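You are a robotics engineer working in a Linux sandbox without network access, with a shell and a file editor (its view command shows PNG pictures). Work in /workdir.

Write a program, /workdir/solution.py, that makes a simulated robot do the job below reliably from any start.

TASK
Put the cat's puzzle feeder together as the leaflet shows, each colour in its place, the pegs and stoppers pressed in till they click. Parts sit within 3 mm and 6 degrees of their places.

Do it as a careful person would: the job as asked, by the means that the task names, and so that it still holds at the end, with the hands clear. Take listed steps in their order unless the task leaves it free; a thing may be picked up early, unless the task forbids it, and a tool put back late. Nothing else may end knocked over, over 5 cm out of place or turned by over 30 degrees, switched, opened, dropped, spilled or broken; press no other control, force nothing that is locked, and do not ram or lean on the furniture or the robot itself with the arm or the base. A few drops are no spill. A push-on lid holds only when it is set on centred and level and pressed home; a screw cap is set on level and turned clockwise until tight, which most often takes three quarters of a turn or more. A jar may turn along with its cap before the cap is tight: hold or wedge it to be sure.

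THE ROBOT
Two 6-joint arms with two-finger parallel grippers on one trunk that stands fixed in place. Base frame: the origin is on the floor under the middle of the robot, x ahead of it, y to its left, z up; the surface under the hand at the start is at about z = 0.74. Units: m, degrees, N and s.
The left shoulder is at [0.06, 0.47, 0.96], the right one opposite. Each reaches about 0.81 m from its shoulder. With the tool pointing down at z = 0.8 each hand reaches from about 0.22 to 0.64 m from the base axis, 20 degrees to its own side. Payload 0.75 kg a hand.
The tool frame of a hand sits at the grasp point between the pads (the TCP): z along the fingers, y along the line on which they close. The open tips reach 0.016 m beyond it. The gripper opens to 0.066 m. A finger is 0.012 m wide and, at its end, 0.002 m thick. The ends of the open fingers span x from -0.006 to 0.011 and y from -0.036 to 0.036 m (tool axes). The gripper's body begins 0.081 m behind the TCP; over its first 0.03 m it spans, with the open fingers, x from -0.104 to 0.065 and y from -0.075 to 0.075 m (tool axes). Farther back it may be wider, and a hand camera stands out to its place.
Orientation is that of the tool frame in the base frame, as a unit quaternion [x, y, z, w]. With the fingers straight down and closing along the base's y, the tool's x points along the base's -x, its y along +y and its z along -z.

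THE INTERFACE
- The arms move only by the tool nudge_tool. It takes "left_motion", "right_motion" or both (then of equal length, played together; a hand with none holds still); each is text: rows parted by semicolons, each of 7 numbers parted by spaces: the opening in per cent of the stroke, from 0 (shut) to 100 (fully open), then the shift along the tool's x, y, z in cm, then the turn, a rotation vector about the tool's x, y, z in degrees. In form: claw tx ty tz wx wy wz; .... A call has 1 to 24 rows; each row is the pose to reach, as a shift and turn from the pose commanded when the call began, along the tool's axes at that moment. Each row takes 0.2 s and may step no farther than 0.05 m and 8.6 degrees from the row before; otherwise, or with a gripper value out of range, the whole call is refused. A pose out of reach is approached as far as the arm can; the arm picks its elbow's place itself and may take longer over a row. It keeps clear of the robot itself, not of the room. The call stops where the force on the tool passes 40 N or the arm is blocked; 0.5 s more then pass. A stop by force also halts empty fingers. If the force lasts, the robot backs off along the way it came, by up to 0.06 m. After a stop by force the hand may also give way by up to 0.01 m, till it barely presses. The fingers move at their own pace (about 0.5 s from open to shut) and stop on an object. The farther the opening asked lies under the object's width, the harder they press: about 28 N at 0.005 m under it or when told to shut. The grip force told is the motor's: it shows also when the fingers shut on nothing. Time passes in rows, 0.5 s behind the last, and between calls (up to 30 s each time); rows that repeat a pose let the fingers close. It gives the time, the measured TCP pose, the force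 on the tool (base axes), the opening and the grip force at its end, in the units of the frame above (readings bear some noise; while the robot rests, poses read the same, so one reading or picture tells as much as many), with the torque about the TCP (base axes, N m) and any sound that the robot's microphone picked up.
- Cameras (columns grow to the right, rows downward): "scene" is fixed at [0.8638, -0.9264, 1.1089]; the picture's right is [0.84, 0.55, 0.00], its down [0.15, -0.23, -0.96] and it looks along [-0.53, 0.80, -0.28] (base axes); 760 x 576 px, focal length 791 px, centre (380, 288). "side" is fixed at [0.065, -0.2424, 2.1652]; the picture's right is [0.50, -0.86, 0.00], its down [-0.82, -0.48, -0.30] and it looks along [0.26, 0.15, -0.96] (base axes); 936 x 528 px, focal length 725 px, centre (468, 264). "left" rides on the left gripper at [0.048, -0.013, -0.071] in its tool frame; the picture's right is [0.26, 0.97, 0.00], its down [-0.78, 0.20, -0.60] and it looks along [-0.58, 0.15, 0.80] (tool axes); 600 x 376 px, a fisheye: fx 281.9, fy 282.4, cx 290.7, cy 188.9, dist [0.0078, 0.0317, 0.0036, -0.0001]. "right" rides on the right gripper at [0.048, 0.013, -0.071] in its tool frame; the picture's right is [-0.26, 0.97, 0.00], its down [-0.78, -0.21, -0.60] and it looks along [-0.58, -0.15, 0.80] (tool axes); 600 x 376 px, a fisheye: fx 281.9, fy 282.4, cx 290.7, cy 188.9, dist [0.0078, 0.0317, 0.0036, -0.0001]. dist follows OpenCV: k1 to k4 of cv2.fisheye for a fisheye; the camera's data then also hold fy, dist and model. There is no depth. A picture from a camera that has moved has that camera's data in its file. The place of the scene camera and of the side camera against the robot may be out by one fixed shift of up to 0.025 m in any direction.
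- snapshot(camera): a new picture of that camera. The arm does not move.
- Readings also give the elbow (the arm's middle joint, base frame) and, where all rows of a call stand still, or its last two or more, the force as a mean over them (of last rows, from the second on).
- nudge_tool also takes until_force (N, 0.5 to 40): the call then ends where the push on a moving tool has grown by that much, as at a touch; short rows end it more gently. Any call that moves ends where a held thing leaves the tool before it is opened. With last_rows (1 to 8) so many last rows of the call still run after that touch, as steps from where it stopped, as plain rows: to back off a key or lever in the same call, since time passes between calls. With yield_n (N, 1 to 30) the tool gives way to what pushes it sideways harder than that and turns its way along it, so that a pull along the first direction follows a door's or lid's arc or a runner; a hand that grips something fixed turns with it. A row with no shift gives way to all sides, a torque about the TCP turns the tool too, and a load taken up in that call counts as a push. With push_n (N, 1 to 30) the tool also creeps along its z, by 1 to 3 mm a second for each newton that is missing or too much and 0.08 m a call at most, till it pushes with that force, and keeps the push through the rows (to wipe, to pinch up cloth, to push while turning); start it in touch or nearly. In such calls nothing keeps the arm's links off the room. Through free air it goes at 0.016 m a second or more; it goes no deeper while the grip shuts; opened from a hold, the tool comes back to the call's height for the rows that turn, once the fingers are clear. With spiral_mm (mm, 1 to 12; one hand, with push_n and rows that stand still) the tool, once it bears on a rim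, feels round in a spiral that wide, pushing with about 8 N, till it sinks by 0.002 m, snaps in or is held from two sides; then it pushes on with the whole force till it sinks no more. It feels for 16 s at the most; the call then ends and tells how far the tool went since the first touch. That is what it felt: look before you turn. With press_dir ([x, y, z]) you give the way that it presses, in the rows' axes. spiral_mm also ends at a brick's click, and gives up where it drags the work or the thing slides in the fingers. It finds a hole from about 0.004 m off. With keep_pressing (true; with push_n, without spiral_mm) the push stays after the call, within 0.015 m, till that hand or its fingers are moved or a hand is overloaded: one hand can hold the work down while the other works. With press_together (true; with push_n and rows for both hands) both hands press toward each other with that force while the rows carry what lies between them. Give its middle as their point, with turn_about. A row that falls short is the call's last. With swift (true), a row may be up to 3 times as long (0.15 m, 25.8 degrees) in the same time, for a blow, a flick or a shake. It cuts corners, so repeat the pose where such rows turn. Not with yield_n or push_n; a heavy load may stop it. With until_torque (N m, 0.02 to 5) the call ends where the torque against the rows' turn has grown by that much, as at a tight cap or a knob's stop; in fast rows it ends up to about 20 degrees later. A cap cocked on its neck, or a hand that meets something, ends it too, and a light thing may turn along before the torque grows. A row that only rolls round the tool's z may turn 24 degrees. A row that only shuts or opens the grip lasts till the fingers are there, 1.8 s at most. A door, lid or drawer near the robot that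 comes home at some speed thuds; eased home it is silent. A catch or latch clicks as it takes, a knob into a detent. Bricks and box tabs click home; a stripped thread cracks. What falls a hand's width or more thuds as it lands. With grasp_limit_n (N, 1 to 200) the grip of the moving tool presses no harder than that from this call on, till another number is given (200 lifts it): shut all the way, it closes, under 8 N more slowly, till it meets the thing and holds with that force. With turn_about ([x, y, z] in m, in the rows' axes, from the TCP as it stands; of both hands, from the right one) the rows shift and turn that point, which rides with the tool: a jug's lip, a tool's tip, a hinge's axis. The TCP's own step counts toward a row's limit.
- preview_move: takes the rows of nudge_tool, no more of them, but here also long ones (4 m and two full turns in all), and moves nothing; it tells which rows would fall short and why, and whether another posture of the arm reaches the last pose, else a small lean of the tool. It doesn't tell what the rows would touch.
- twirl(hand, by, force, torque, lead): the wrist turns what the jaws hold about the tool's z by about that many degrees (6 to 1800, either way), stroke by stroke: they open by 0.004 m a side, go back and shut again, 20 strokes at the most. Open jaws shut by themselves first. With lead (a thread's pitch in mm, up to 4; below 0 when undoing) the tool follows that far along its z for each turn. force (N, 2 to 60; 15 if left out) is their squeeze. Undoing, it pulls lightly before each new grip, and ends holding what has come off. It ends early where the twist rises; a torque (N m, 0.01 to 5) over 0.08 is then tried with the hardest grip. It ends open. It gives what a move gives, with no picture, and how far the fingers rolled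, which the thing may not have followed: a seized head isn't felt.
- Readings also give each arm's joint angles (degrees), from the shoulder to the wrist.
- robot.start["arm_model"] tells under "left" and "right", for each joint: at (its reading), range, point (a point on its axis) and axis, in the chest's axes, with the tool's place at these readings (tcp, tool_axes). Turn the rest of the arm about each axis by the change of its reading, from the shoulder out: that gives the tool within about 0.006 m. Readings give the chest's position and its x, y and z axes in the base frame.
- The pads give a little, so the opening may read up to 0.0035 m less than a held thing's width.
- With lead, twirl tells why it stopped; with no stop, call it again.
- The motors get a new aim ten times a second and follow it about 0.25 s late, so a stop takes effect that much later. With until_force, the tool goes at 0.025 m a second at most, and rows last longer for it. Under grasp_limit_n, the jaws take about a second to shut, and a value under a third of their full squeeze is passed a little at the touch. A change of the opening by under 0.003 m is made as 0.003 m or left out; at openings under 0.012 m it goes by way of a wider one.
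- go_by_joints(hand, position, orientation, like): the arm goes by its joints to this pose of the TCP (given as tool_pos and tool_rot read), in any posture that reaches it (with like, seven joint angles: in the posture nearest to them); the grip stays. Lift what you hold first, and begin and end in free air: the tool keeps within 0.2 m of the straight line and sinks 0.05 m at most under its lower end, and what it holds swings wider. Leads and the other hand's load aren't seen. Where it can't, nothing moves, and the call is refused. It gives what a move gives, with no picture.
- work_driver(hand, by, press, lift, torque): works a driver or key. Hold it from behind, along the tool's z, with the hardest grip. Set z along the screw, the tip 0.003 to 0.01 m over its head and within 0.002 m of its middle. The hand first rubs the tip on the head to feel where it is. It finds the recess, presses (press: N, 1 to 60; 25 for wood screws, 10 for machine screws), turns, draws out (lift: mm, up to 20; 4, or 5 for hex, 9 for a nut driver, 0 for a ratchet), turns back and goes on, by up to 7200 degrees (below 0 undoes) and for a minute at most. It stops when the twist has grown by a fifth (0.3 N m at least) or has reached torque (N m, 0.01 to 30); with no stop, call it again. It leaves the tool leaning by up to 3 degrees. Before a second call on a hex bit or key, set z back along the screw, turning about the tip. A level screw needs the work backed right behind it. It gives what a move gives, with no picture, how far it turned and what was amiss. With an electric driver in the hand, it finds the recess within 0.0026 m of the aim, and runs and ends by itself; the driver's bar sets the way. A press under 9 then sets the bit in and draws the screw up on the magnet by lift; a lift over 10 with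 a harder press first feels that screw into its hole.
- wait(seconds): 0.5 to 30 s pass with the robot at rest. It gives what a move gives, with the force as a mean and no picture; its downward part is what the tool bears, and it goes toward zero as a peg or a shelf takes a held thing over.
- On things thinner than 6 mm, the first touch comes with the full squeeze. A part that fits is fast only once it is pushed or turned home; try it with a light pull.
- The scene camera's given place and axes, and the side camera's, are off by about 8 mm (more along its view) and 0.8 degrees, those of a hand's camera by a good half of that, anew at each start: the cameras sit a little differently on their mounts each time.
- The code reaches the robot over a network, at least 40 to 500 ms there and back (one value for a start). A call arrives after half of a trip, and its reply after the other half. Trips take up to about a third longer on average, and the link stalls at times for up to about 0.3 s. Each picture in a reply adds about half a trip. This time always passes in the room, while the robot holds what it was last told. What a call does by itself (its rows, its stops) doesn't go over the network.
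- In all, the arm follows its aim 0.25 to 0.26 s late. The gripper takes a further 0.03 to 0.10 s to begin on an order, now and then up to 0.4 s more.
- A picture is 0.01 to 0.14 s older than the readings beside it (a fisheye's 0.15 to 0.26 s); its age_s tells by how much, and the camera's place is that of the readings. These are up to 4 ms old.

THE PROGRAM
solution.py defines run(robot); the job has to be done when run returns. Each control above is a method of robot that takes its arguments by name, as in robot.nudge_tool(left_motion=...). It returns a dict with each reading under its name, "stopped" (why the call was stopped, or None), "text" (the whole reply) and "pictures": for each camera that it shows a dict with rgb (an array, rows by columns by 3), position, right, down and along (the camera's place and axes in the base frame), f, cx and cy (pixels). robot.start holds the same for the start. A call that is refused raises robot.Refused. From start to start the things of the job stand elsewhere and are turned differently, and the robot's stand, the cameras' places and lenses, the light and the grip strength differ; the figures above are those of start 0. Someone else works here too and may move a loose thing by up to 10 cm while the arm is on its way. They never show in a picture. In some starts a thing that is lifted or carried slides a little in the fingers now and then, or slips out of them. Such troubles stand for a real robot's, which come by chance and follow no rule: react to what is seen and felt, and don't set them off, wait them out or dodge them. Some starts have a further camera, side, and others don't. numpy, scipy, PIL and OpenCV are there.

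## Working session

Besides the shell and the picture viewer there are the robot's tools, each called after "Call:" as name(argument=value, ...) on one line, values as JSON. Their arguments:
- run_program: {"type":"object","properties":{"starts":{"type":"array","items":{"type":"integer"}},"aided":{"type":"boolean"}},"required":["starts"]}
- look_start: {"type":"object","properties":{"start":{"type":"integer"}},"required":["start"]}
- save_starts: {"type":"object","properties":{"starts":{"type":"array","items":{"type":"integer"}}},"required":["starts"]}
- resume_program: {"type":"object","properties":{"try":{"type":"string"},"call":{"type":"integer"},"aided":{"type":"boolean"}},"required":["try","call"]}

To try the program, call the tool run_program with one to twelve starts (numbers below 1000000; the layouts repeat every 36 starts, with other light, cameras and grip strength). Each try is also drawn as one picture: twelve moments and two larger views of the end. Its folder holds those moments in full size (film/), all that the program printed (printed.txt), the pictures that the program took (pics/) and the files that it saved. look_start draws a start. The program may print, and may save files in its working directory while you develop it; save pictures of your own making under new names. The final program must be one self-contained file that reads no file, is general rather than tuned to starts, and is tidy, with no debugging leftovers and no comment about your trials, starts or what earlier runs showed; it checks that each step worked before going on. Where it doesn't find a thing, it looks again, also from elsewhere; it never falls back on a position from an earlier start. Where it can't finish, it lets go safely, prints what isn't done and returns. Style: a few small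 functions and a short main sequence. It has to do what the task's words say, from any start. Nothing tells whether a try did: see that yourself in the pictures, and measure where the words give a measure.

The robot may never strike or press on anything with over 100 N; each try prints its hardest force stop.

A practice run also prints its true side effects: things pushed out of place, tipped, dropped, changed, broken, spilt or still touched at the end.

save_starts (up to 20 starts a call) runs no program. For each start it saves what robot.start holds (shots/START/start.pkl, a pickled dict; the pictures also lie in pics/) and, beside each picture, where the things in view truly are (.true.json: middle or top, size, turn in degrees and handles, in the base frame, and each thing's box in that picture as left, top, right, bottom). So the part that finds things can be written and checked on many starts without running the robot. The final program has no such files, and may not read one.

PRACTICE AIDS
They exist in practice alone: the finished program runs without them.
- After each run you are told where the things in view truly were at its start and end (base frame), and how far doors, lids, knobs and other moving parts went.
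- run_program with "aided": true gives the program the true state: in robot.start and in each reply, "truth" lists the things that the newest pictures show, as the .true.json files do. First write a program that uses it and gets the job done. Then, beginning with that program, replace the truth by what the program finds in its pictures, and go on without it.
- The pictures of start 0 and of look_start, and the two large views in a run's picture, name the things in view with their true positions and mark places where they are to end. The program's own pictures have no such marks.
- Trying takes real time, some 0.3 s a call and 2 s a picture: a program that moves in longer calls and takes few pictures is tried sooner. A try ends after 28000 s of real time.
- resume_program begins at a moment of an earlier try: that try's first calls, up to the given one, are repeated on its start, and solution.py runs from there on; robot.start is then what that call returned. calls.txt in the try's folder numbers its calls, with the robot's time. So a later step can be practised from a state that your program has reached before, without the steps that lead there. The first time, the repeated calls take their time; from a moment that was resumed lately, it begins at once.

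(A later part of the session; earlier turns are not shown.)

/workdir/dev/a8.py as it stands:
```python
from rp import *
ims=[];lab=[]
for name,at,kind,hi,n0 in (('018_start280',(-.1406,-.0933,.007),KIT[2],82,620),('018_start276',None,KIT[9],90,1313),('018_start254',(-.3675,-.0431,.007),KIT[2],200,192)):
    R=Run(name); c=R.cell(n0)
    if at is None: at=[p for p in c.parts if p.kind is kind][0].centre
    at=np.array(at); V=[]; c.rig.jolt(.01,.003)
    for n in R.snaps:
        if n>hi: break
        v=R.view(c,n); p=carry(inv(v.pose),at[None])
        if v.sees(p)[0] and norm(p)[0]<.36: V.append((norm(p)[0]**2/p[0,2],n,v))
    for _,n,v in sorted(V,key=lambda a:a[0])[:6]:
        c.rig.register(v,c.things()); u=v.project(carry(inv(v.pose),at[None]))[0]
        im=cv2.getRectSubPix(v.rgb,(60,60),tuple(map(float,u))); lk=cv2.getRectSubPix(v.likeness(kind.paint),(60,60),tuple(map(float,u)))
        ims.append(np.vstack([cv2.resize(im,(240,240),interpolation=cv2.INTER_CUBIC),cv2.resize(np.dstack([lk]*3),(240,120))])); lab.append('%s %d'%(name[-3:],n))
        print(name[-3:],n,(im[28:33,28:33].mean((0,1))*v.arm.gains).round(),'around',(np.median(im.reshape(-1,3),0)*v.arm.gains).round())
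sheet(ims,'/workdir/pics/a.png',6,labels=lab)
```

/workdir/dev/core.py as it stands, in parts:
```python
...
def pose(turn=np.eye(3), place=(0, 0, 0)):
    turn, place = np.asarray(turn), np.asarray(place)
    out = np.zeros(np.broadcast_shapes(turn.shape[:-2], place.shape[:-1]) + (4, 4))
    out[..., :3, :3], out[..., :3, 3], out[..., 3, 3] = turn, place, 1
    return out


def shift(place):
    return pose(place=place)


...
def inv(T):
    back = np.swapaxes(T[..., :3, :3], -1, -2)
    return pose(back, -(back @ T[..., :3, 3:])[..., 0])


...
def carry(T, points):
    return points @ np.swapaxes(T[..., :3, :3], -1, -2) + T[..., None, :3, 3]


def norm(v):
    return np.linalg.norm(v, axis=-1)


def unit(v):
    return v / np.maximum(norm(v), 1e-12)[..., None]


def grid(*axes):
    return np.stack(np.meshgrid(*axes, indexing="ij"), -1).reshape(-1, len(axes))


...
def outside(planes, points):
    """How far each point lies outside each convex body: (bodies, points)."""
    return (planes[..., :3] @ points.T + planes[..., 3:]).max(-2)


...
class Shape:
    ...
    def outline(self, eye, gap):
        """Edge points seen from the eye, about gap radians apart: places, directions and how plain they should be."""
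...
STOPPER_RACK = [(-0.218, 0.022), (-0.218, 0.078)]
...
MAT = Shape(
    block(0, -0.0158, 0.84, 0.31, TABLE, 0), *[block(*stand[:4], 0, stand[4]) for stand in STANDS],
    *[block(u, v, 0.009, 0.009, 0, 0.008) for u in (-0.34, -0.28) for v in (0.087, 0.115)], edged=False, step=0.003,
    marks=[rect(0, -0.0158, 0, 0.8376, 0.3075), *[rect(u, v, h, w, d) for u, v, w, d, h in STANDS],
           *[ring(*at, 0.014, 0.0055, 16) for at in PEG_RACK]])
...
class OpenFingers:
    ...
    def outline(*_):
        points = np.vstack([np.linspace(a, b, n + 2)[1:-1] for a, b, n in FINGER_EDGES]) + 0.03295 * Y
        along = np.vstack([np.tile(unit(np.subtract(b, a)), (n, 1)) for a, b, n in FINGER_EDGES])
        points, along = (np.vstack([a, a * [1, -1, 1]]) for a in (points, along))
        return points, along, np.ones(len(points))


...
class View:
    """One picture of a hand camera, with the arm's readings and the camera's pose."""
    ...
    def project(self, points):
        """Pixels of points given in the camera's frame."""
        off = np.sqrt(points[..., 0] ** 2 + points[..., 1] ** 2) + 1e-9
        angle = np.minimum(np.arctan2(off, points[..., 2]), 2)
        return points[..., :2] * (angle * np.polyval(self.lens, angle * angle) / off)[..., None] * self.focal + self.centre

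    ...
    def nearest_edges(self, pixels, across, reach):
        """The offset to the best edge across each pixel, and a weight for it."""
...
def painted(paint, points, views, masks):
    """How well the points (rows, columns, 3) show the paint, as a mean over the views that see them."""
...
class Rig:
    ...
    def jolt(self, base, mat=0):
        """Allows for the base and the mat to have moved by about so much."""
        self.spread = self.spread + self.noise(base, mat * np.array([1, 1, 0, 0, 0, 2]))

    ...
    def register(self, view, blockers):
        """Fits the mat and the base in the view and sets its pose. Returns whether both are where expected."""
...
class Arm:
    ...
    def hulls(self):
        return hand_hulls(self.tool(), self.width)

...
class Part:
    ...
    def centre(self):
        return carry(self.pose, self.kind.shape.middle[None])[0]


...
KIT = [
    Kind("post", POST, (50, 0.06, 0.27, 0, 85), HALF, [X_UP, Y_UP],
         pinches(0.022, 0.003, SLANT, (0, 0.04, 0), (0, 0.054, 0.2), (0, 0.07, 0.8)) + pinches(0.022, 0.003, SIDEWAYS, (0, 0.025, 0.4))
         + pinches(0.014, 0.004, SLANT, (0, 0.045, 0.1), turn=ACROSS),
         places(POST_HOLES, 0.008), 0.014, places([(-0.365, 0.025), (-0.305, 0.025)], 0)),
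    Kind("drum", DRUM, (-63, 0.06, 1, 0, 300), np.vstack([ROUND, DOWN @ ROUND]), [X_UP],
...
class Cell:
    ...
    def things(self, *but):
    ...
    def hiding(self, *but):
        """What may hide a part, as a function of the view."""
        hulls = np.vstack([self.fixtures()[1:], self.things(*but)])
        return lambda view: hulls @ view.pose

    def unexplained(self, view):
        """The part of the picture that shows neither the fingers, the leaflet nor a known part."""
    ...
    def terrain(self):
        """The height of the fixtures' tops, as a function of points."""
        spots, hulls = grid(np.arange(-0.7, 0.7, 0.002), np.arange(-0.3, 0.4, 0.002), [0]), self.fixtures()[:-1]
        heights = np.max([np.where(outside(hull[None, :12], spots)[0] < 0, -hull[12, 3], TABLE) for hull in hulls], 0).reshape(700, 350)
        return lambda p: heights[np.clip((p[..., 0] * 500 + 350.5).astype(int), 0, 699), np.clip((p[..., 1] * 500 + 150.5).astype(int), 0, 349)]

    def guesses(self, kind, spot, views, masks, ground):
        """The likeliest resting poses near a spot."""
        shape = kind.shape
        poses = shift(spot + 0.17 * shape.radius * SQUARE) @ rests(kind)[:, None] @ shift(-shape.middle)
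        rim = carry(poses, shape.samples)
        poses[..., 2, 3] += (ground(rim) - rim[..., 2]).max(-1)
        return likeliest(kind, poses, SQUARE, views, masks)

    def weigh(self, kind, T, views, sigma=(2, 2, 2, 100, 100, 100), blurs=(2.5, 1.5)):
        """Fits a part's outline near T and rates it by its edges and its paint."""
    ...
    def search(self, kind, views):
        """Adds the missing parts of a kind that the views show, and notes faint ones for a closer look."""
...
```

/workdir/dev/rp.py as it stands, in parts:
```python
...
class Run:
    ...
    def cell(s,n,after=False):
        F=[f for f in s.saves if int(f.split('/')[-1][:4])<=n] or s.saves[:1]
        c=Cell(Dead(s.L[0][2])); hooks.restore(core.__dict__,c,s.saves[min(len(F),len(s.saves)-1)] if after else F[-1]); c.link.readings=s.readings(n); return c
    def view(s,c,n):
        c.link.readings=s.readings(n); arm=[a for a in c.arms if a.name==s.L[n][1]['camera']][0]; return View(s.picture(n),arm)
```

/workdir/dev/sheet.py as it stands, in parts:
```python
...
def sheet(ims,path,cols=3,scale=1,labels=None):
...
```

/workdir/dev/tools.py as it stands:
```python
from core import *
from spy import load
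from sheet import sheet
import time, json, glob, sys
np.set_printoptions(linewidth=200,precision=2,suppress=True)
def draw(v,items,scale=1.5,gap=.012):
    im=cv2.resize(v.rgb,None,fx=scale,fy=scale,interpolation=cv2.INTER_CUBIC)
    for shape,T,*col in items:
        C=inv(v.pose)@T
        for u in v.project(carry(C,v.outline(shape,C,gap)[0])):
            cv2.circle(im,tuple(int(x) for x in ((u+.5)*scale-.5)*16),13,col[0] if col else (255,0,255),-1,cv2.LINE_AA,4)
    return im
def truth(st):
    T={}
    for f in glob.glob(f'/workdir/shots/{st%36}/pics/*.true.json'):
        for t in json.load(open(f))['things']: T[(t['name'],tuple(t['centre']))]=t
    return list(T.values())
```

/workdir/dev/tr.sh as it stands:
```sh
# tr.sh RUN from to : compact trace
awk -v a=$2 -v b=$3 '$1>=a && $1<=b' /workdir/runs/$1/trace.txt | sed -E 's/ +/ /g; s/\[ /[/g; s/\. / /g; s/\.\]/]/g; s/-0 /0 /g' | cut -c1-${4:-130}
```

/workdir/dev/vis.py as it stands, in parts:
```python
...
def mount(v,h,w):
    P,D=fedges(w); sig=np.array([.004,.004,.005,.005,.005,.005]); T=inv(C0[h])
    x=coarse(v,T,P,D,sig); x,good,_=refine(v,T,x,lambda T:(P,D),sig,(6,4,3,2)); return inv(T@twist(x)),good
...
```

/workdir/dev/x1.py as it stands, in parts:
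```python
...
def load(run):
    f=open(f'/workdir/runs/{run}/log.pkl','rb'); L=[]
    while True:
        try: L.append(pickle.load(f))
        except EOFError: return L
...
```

View /workdir/pics/a.png

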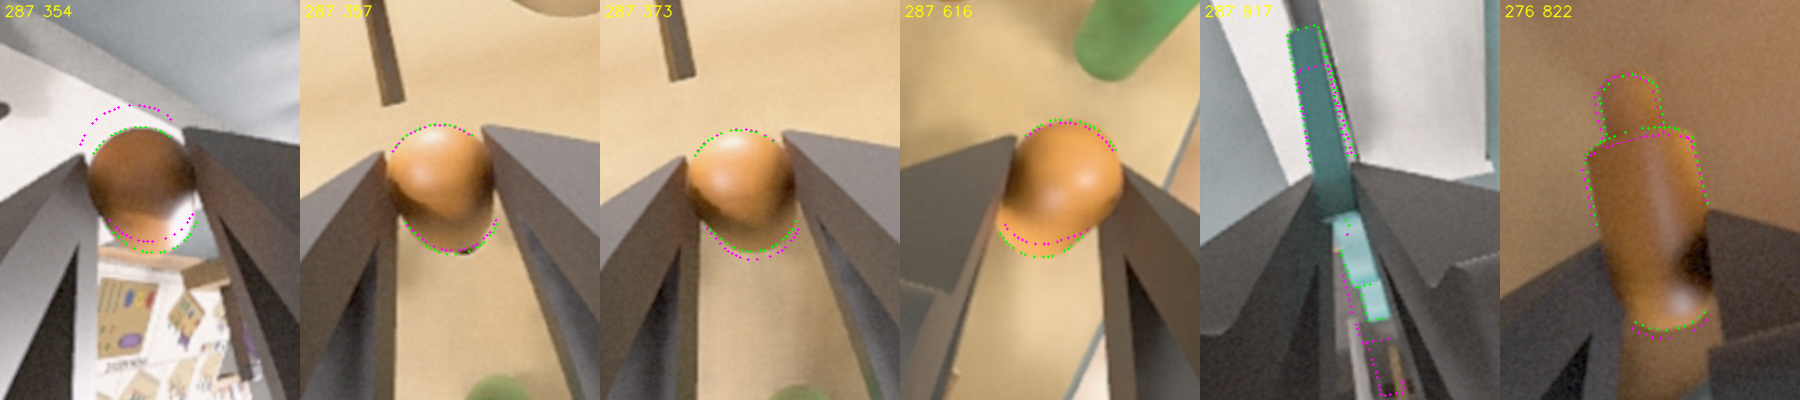

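```bash
cd /workdir/dev; export OMP_NUM_THREADS=1 OPENBLAS_NUM_THREADS=1; grep "plan blue" ../runs/018_start276/trace.txt | head -2; sed -i "s/None,KIT\[9\],90,1313/'x',KIT[9],90,1313/" a8.py; python - <<'E'
from rp import *
import pickle
for f in sorted(glob.glob('/workdir/runs/018_start276/v/*.pkl')):
    d=pickle.load(open(f,'rb')); b=[(T[:3,3],T[2,:3]) for i,T,g,s in d['parts'] if i==9]
    if b: print(f[-14:],b)
E
sh tr.sh 018_start276 1313 1350 170 | grep -v "look\|ROUTE"
```

```text
1313 recheck 0.89 [0.5 0 ]
1313 DONE yellow cover 25
1313 ===== blue cover [-3 -54 31]
1338 survey 12 missing ['blue cover'] hints 1
1340 survey 13 bl50 missing [] hints 0
1344 recheck 0.47 [2.7 11.5]
1344 TROUBLE the blue cover isn't where it was
1344 recover
1348 survey 4 missing ['blue cover'] hints 1
```

```bash
cd /workdir/dev; export OMP_NUM_THREADS=1 OPENBLAS_NUM_THREADS=1; python - <<'E'
from rp import *
R=Run('018_start276'); c=R.cell(1344)
for n in (1342,1344):
    v=R.view(c,n); print(n,carry(v.pose@inv(v.arm.mount)@shift(v.arm.mount[:3,3]+.17*unit(np.array([-0.26,0.04*v.arm.side,1]))),np.zeros((1,3))))
E

```

```text
1342 [[-0.4 -0.   0. ]]
1344 [[-0.4 -0.   0. ]]
```

```bash
cd /workdir/dev; export OMP_NUM_THREADS=1 OPENBLAS_NUM_THREADS=1; python - <<'E'
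s=open('a8.py').read()
s=s.replace("    if at is None: at=[p for p in c.parts if p.kind is kind][0].centre\n","    if at=='x': v=R.view(c,1344); at=carry(v.pose@inv(v.arm.mount)@shift(v.arm.mount[:3,3]+.17*unit(np.array([-0.26,0.04*v.arm.side,1]))),np.zeros((1,3)))[0]; print(at*1e3)\n")
s=s.replace("(60,60)","(80,80)").replace("28:33,28:33","38:43,38:43")
open('a8.py','w').write(s)
E
python a8.py
```

```text
280 66 [58. 57. 56.] around [71. 76. 74.]
280 12 [50. 50. 50.] around [75. 80. 80.]
280 14 [54. 54. 52.] around [70. 75. 74.]
280 10 [51. 51. 51.] around [84. 86. 91.]
280 22 [44. 44. 44.] around [84. 92. 93.]
[-434.2  -43.1   12.2]
276 84 [ 61.  95. 168.] around [109. 142. 205.]
276 39 [ 33.  66. 137.] around [187. 183. 214.]
276 86 [ 71. 109. 186.] around [105. 142. 203.]
276 88 [ 32.  65. 135.] around [198. 186. 211.]
276 53 [ 33.  68. 139.] around [197. 189. 216.]
276 37 [ 95. 142. 221.] around [102. 142. 213.]
254 195 [44. 47. 51.] around [ 79.  94. 100.]
254 74 [50. 52. 56.] around [ 80.  94. 101.]
254 199 [58. 61. 64.] around [ 99. 116. 124.]
254 197 [43. 46. 48.] around [78. 91. 98.]
254 39 [59. 62. 66.] around [103. 121. 128.]
254 37 [51. 54. 57.] around [ 91. 108. 115.]
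```

View /workdir/pics/a.png

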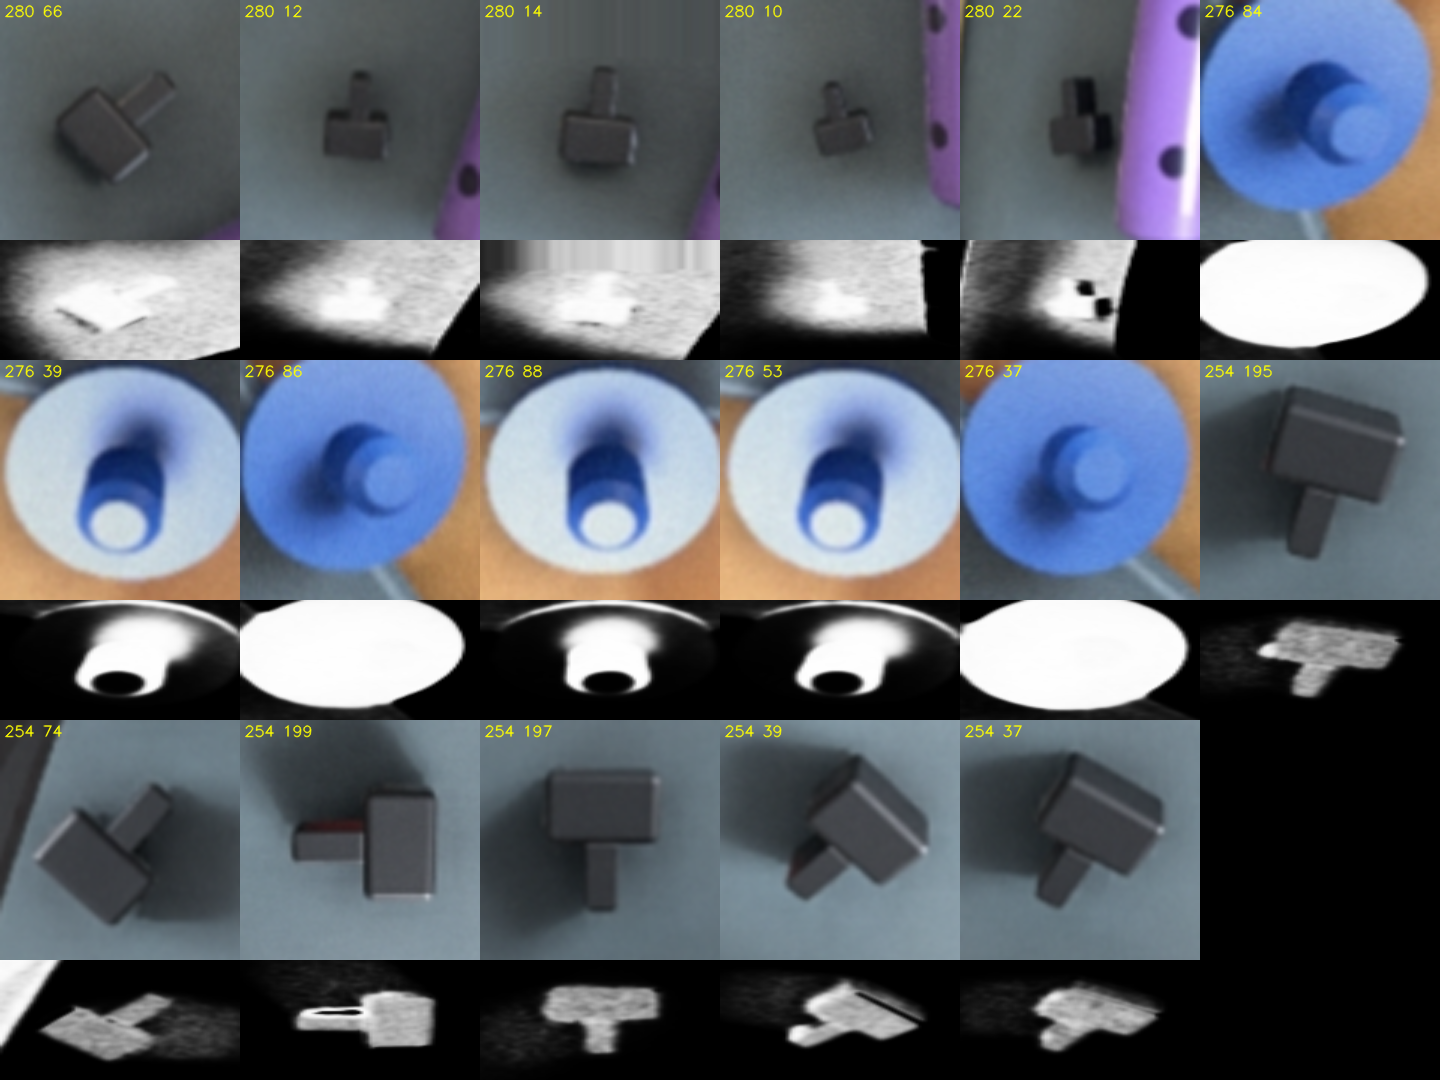

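```bash
cd /workdir/dev; export OMP_NUM_THREADS=1 OPENBLAS_NUM_THREADS=1; cat > a9.py <<'E'
from rp import *
ims=[];lab=[]
def dots(c,v,shape,T,r=45,s=5):
    C=inv(v.pose)@T; pts,al,plain=v.outline(shape,C,.008,c.hiding()(v)); px=v.project(carry(C,pts)); ac=unit(v.project(carry(C,pts+1e-4*al))-px)[:,::-1]*[1,-1]
    off,w=v.nearest_edges(px,ac,2); hit=(abs(off)<1)&(w>.12); u0=v.project(carry(C,shape.middle[None]))[0].round()
    im=cv2.resize(cv2.getRectSubPix((255*(v.rgb/255)**.7).astype(np.uint8),(2*r+1,2*r+1),tuple(map(float,u0))),None,fx=s,fy=s,interpolation=cv2.INTER_CUBIC)
    for u,h,p,ww in zip((px-u0+r+.5)*s-.5,hit,plain,w): cv2.circle(im,tuple(int(x) for x in u),2 if p>.5 else 1,(0,255,0) if h else (255,0,0) if ww>.12 else (255,255,0),-1)
    return im
if __name__=='__main__':
  for name,at,kind,ns,n0 in (('018_start276',(-.4342,-.0431,.0122),KIT[9],(86,88),1313),('018_start254',(-.3675,-.0431,.007),KIT[2],(197,199),192),('018_start280',(-.1406,-.0933,.007),KIT[2],(12,14),620)):
    R=Run(name); c=R.cell(n0); c.rig.jolt(.01,.003); at=np.array(at); c.parts=[p for p in c.parts if norm(p.centre-at)>.02 and p.goal is None]
    V=[R.view(c,n) for n in ns]
    for v in V+V: c.rig.register(v,c.things())
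    G=c.guesses(kind,at,V,[c.unexplained(v) for v in V],c.terrain()); P=sorted([c.weigh(kind,T,V) for T in G],key=lambda p:-p.score); print([round(p.score,2) for p in P],P[0].pose[2,:3],P[0].centre*1e3)
    for v in V: ims.append(cv2.resize(dots(c,v,kind.shape,P[0].pose,60 if kind is KIT[9] else 35),(600,600))); print('  single',round(c.weigh(kind,P[0].pose,[v]).score,2))
  sheet(ims,'/workdir/pics/a.png',3)
E
python a9.py
```

```text
[np.float64(0.72), np.float64(0.46), np.float64(0.46), np.float64(0.45)] [-0.5  0.2  0.9] [-436.8  -44.3   10.3]
  single 0.74
  single 0.6
[np.float64(0.5), np.float64(0.5), np.float64(0.5), np.float64(0.39)] [ 1.   0.1 -0.2] [-367.1  -43.8    9.7]
  single 0.47
  single 0.57
[np.float64(0.7), np.float64(0.61), np.float64(0.58), np.float64(0.37)] [ 1. -0.  0.] [-139.6  -94.1    6.5]
  single 0.61
  single 0.74
```

View /workdir/pics/a.png

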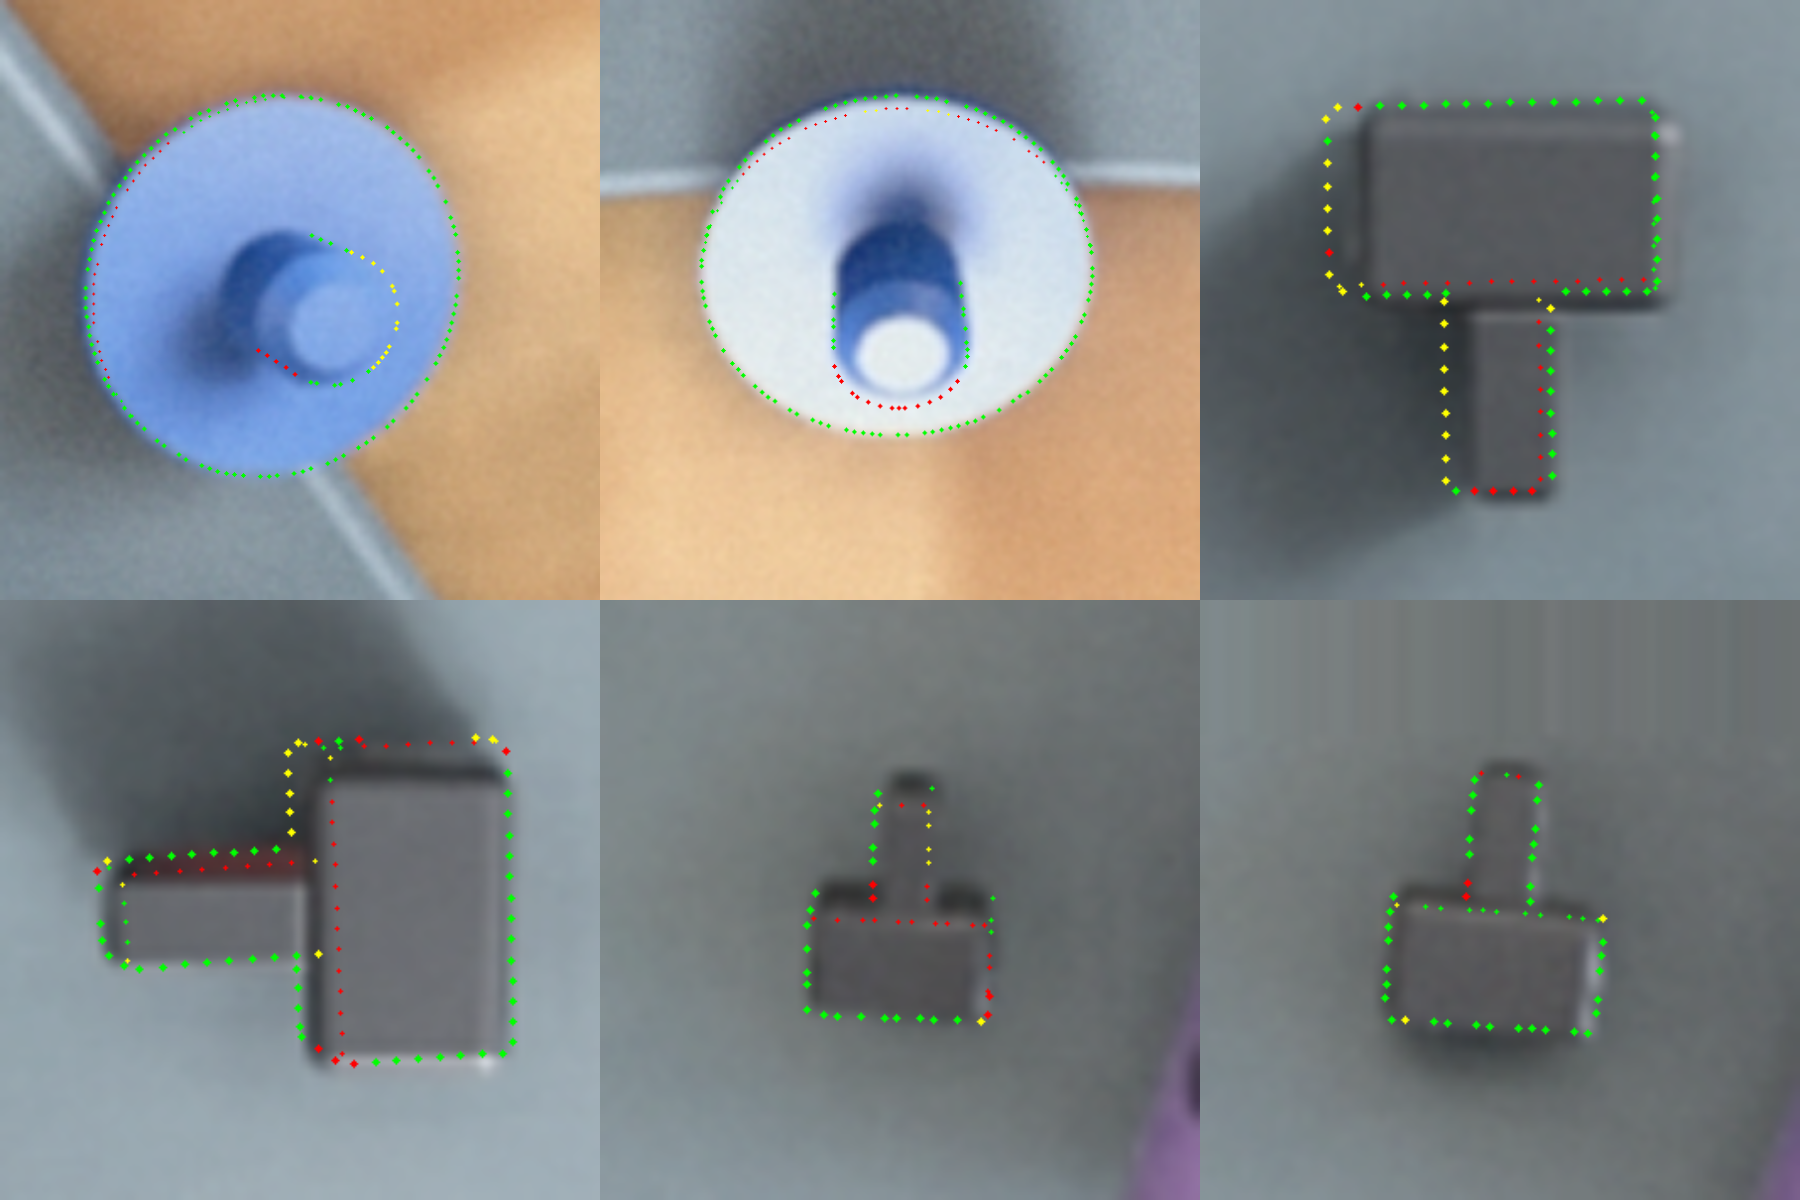

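```bash
cd /workdir/dev; export OMP_NUM_THREADS=1 OPENBLAS_NUM_THREADS=1; cat > b1.py <<'E'
"first-survey stopper search with several paints"
from rp import *
import pickle,sys
old=View.likeness
def likeness(self,paint):
    if len(paint)==5: return old(self,paint)
    if paint not in self.maps:
        t=cv2.GaussianBlur(self.rgb.astype(np.float32).sum(2),(0,0),.8); rel=t/(cv2.blur(t,(paint[6],)*2)+1)
        self.maps[paint]=(old(self,paint[:5])*(0.5+0.5*np.tanh((paint[5]-rel)/.06))).astype(np.uint8)
    return self.maps[paint]
View.likeness=likeness
P0=KIT[2].paint
for name in sys.argv[1:]:
    R=Run(name); L=open(R.dir+'/trace.txt').read(); n1=int(re.search(r'(\d+) survey',L)[1])
    c=R.cell(0); c.rig.jolt(.003,.002); truth=[p.centre for p in c.parts if p.kind is KIT[2]]
    if '280' in name: truth.append(np.array([-.1406,-.0933,.007]))
    V=[R.view(c,n) for n in R.snaps if n<=n1][2:]
    for v in V+V: c.rig.register(v,c.things())
    rest=[p for p in c.parts if p.kind is not KIT[2]]; out=[]
    for paint in (P0,P0+(.88,81),P0+(.92,61),P0[:4]+(110,.85,101)):
        KIT[2].paint=paint; c.parts=list(rest); c.hints=[]; c.search(KIT[2],V); F=c.parts[len(rest):]
        out.append(' '.join('%d%s'%(p.score*100,'' if min([norm(p.centre-t) for t in truth]+[9])<.008 else '?') for p in F).ljust(7)+' h%d'%len(c.hints))
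    print(name,len(truth),' | '.join(out),flush=True)
E
ls ../runs | grep "^01[678]" > all.txt; (timeout 560 python b1.py $(sed -n '1~2p' all.txt) > o1.txt 2>&1 &); timeout 560 python b1.py $(sed -n '2~2p' all.txt) > o2.txt 2>&1; sleep 15; cat o1.txt o2.txt
```

```text
016_start216 2 75 72   h0 | 75 72   h0 | 73 73   h0 | 74 72   h0
016_start219 2 70 60   h0 | 71 58   h0 | 71 58   h0 | 71 61   h0
016_start224 2 68 57   h0 | 67 58   h0 | 68 63   h0 | 68 59   h0
016_start240 1         h1 |         h0 |         h0 |         h0
Traceback (most recent call last):
  File "/workdir/dev/b1.py", line 14, in <module>
    R=Run(name); L=open(R.dir+'/trace.txt').read(); n1=int(re.search(r'(\d+) survey',L)[1])
  File "/workdir/dev/rp.py", line 8, in __init__
    s.dir=glob.glob('/workdir/runs/'+name)[0]; s.L=load(s.dir+'/log.pkl'); s.saves=sorted(glob.glob(s.dir+'/v/*.pkl'))
                                                   ~~~~^^^^^^^^^^^^^^^^^^
  File "/workdir/dev/spy.py", line 16, in load
    with open(path,'rb') as f:
         ~~~~^^^^^^^^^^^
FileNotFoundError: [Errno 2] No such file or directory: '/workdir/runs/017_start72/log.pkl'
016_start217 2 68 51   h0 | 67 51   h0 | 67 51   h0 | 69 51   h0
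016_start221 2         h4 |         h4 | 52      h2 | 53      h2
016_start232 2 75 56   h0 | 76 59   h0 | 75 58   h0 | 76 62   h0
016_start244 2 60      h2 | 58 55   h0 | 59 53   h0 | 60 50   h0
Traceback (most recent call last):
  File "/workdir/dev/b1.py", line 14, in <module>
    R=Run(name); L=open(R.dir+'/trace.txt').read(); n1=int(re.search(r'(\d+) survey',L)[1])
  File "/workdir/dev/rp.py", line 8, in __init__
    s.dir=glob.glob('/workdir/runs/'+name)[0]; s.L=load(s.dir+'/log.pkl'); s.saves=sorted(glob.glob(s.dir+'/v/*.pkl'))
                                                   ~~~~^^^^^^^^^^^^^^^^^^
  File "/workdir/dev/spy.py", line 16, in load
    with open(path,'rb') as f:
         ~~~~^^^^^^^^^^^
FileNotFoundError: [Errno 2] No such file or directory: '/workdir/runs/017_start73/log.pkl'
```

```bash
cd /workdir/dev; export OMP_NUM_THREADS=1 OPENBLAS_NUM_THREADS=1; ls ../runs | grep "^018" > all.txt; (timeout 560 python b1.py $(sed -n '1~2p' all.txt) > o1.txt 2>&1 &); timeout 560 python b1.py $(sed -n '2~2p' all.txt) > o2.txt 2>&1; sleep 15; cat o1.txt o2.txt
```

```text
018_start253 2 71 52   h0 | 71 52   h0 | 71 52   h0 | 71 53   h0
018_start257 2 61      h2 | 64      h2 | 59      h2 | 59      h1
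018_start272 2         h3 |         h2 |         h2 | 64      h2
018_start276 2 74 59   h0 | 73 60   h0 | 73 60   h0 | 73      h2
018_start282 2 64 63   h0 | 64 58   h0 | 64 59   h0 | 65 63   h0
018_start254 2 63 53   h0 | 55 52   h0 | 62      h2 | 64 54   h0
018_start267 2 57 52   h0 | 59 53   h0 | 58 52   h0 | 59 52   h0
018_start274 2 61      h0 | 68      h0 | 61      h1 |         h0
018_start280 2 66      h0 | 67      h0 | 66 64   h0 | 66      h0
018_start287 2 73 59   h0 | 73 58   h0 | 73 57   h0 | 74 56   h0
```

```bash
cd /workdir/dev; export OMP_NUM_THREADS=1 OPENBLAS_NUM_THREADS=1; cat > b2.py <<'E'
exec(open('b1.py').read().split('for name in')[0])
def ranks(c,kind,views,truth):
    ground=c.terrain(); masks={v:c.unexplained(v) for v in views}
    spots = grid(np.linspace(-0.62, 0.62, 310), np.arange(-0.2, 0.38, 0.004), [0]).reshape(310, -1, 3)
    spots[..., 2] = ground(spots) + np.ptp(kind.shape.corners, axis=0).min() / 2
    heat, blur = painted(kind.paint, spots, views, masks.values()), kind.shape.radius / 0.016
    heat[(outside(MAT.hulls[1:, :12], spots.reshape(-1, 3)) < 0.004).any(0).reshape(heat.shape)] *= 0.4
    heat = cv2.GaussianBlur(heat, (0, 0), blur) - 1.3 * cv2.GaussianBlur(heat, (0, 0), 3 * blur)
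    peaks = (heat == cv2.dilate(heat, np.ones((5, 5)))) & (heat > 0.02)
    P=spots[peaks][np.argsort(-heat[peaks])]; H=-np.sort(-heat[peaks]); out=[]
    for t in truth:
        i=np.flatnonzero(norm((P-t)[:,:2])<.012); out.append('%d:%d'%(i[0],100*H[i[0]]) if len(i) else '-')
    return ' '.join(out).ljust(11)+'/%d'%len(P)
for name in sys.argv[1:]:
    R=Run(name); L=open(R.dir+'/trace.txt').read(); n1=int(re.search(r'(\d+) survey',L)[1])
    c=R.cell(0); c.rig.jolt(.003,.002); truth=[p.centre for p in c.parts if p.kind is KIT[2] and min(norm(p.centre[:2]-r) for r in np.array(STOPPER_RACK))>.01]
    if '280' in name: truth.append(np.array([-.1406,-.0933,.007]))
    V=[R.view(c,n) for n in R.snaps if n<=n1][2:]
    for v in V+V: c.rig.register(v,c.things())
    c.parts=[p for p in c.parts if p.kind is not KIT[2]]; out=[]
    for paint in (P0,P0+(.88,81),P0+(.92,61),P0+(.85,61)):
        KIT[2].paint=paint; out.append(ranks(c,KIT[2],V,truth))
    print(name,' | '.join(out),flush=True)
E
ls ../runs | grep "^01[68]" > all.txt; (timeout 560 python b2.py $(sed -n '1~2p' all.txt) > o1.txt 2>&1 &); timeout 560 python b2.py $(sed -n '2~2p' all.txt) > o2.txt 2>&1; sleep 5; cat o1.txt o2.txt
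```

```text
016_start216 0:37 1:34  /150 | 0:38 1:35  /145 | 0:38 1:35  /149 | 0:38 1:35  /144
016_start219 0:39 1:27  /103 | 0:39 1:27  /99 | 0:39 1:27  /106 | 0:39 1:26  /95
016_start224 1:29 0:30  /113 | 1:29 0:30  /115 | 1:29 0:30  /115 | 1:29 0:30  /116
016_start240 8:26       /111 | 9:26       /106 | 9:26       /106 | 9:26       /102
018_start253 1:29 0:30  /122 | 1:29 0:30  /116 | 1:29 0:30  /120 | 1:30 0:30  /118
018_start257 0:31 -     /105 | 0:32 -     /106 | 0:32 -     /108 | 0:33 -     /101
018_start272 8:24 0:32  /153 | 8:25 0:32  /146 | 8:25 0:32  /151 | 7:25 0:32  /135
018_start276 3:27 7:26  /105 | 3:27 7:26  /97 | 3:27 7:26  /97 | 3:27 7:26  /94
018_start282 1:31 0:32  /100 | 1:31 0:32  /88 | 1:31 0:32  /95 | 1:31 0:33  /80
016_start217 5:27 0:33  /133 | 1:28 0:33  /120 | 1:28 0:33  /126 | 1:29 0:33  /117
016_start221 0:25 1:24  /106 | 0:25 1:24  /104 | 0:26 1:24  /105 | 0:26 1:24  /101
016_start232 6:27 5:28  /88 | 7:28 4:28  /84 | 6:28 4:28  /82 | 2:28 6:27  /83
016_start244 0:41 1:37  /121 | 0:41 1:39  /123 | 0:41 1:40  /124 | 0:42 1:41  /117
018_start254 1:29 0:31  /97 | 1:29 0:31  /94 | 1:29 0:31  /94 | 1:29 0:31  /90
018_start267 0:39 4:27  /127 | 0:39 5:28  /120 | 0:39 4:28  /120 | 0:39 4:28  /119
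018_start274 5:26 9:21  /133 | 4:26 9:23  /128 | 3:26 8:24  /131 | 3:26 7:25  /127
018_start280 0:37 -     /100 | 0:37 10:21 /96 | 0:37 7:25  /97 | 0:37 2:30  /94
018_start287 1:32 0:33  /123 | 1:32 0:33  /117 | 1:32 0:33  /119 | 1:32 0:34  /115
```

```bash
cd /workdir/dev; export OMP_NUM_THREADS=1 OPENBLAS_NUM_THREADS=1; python - <<'E'
s=open('b2.py').read()
s=s.replace("    return ' '.join(out)","    im=cv2.applyColorMap(np.clip(heat.T[::-1]*600,0,255).astype(np.uint8),cv2.COLORMAP_INFERNO)[...,::-1].copy(); im=cv2.resize(im,None,fx=2.5,fy=2.5)\n    for t in truth: cv2.circle(im,(int((t[0]+.62)*625),int((.38-t[1])*625)),14,(0,255,0),1)\n    IM.append(im)\n    return ' '.join(out)").replace("(P0,P0+(.88,81),P0+(.92,61),P0+(.85,61))","(P0+(.85,61),)").replace("def ranks","IM=[]\ndef ranks")
open('b3.py','w').write(s+"sheet(IM,'/workdir/pics/a.png',2,labels=sys.argv[1:])\n")
E
python b3.py 018_start257 018_start272 018_start274 018_start276 016_start240 016_start232; sh tr.sh 018_start257 0 60 200 | cut -c1-200
```

```text
018_start257 0:33 -     /101
018_start272 7:25 0:32  /135
018_start274 3:26 7:25  /127
018_start276 3:27 7:26  /94
016_start240 9:26       /102
016_start232 2:28 6:27  /83
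 35 survey 14 po81 po81 fe85 fe83 fe81 dr76 re87 ye87 bl83 ta89 ta87 ta81 sh84 sh79 sh78 we86 we83 we77 st62 missing ['stopper'] hints 2
 40 survey 16 po81 po81 fe85 fe83 fe81 dr76 re87 ye87 bl83 ta89 ta87 ta81 sh84 sh79 sh78 we86 we83 we77 st62 missing ['stopper'] hints 1
```

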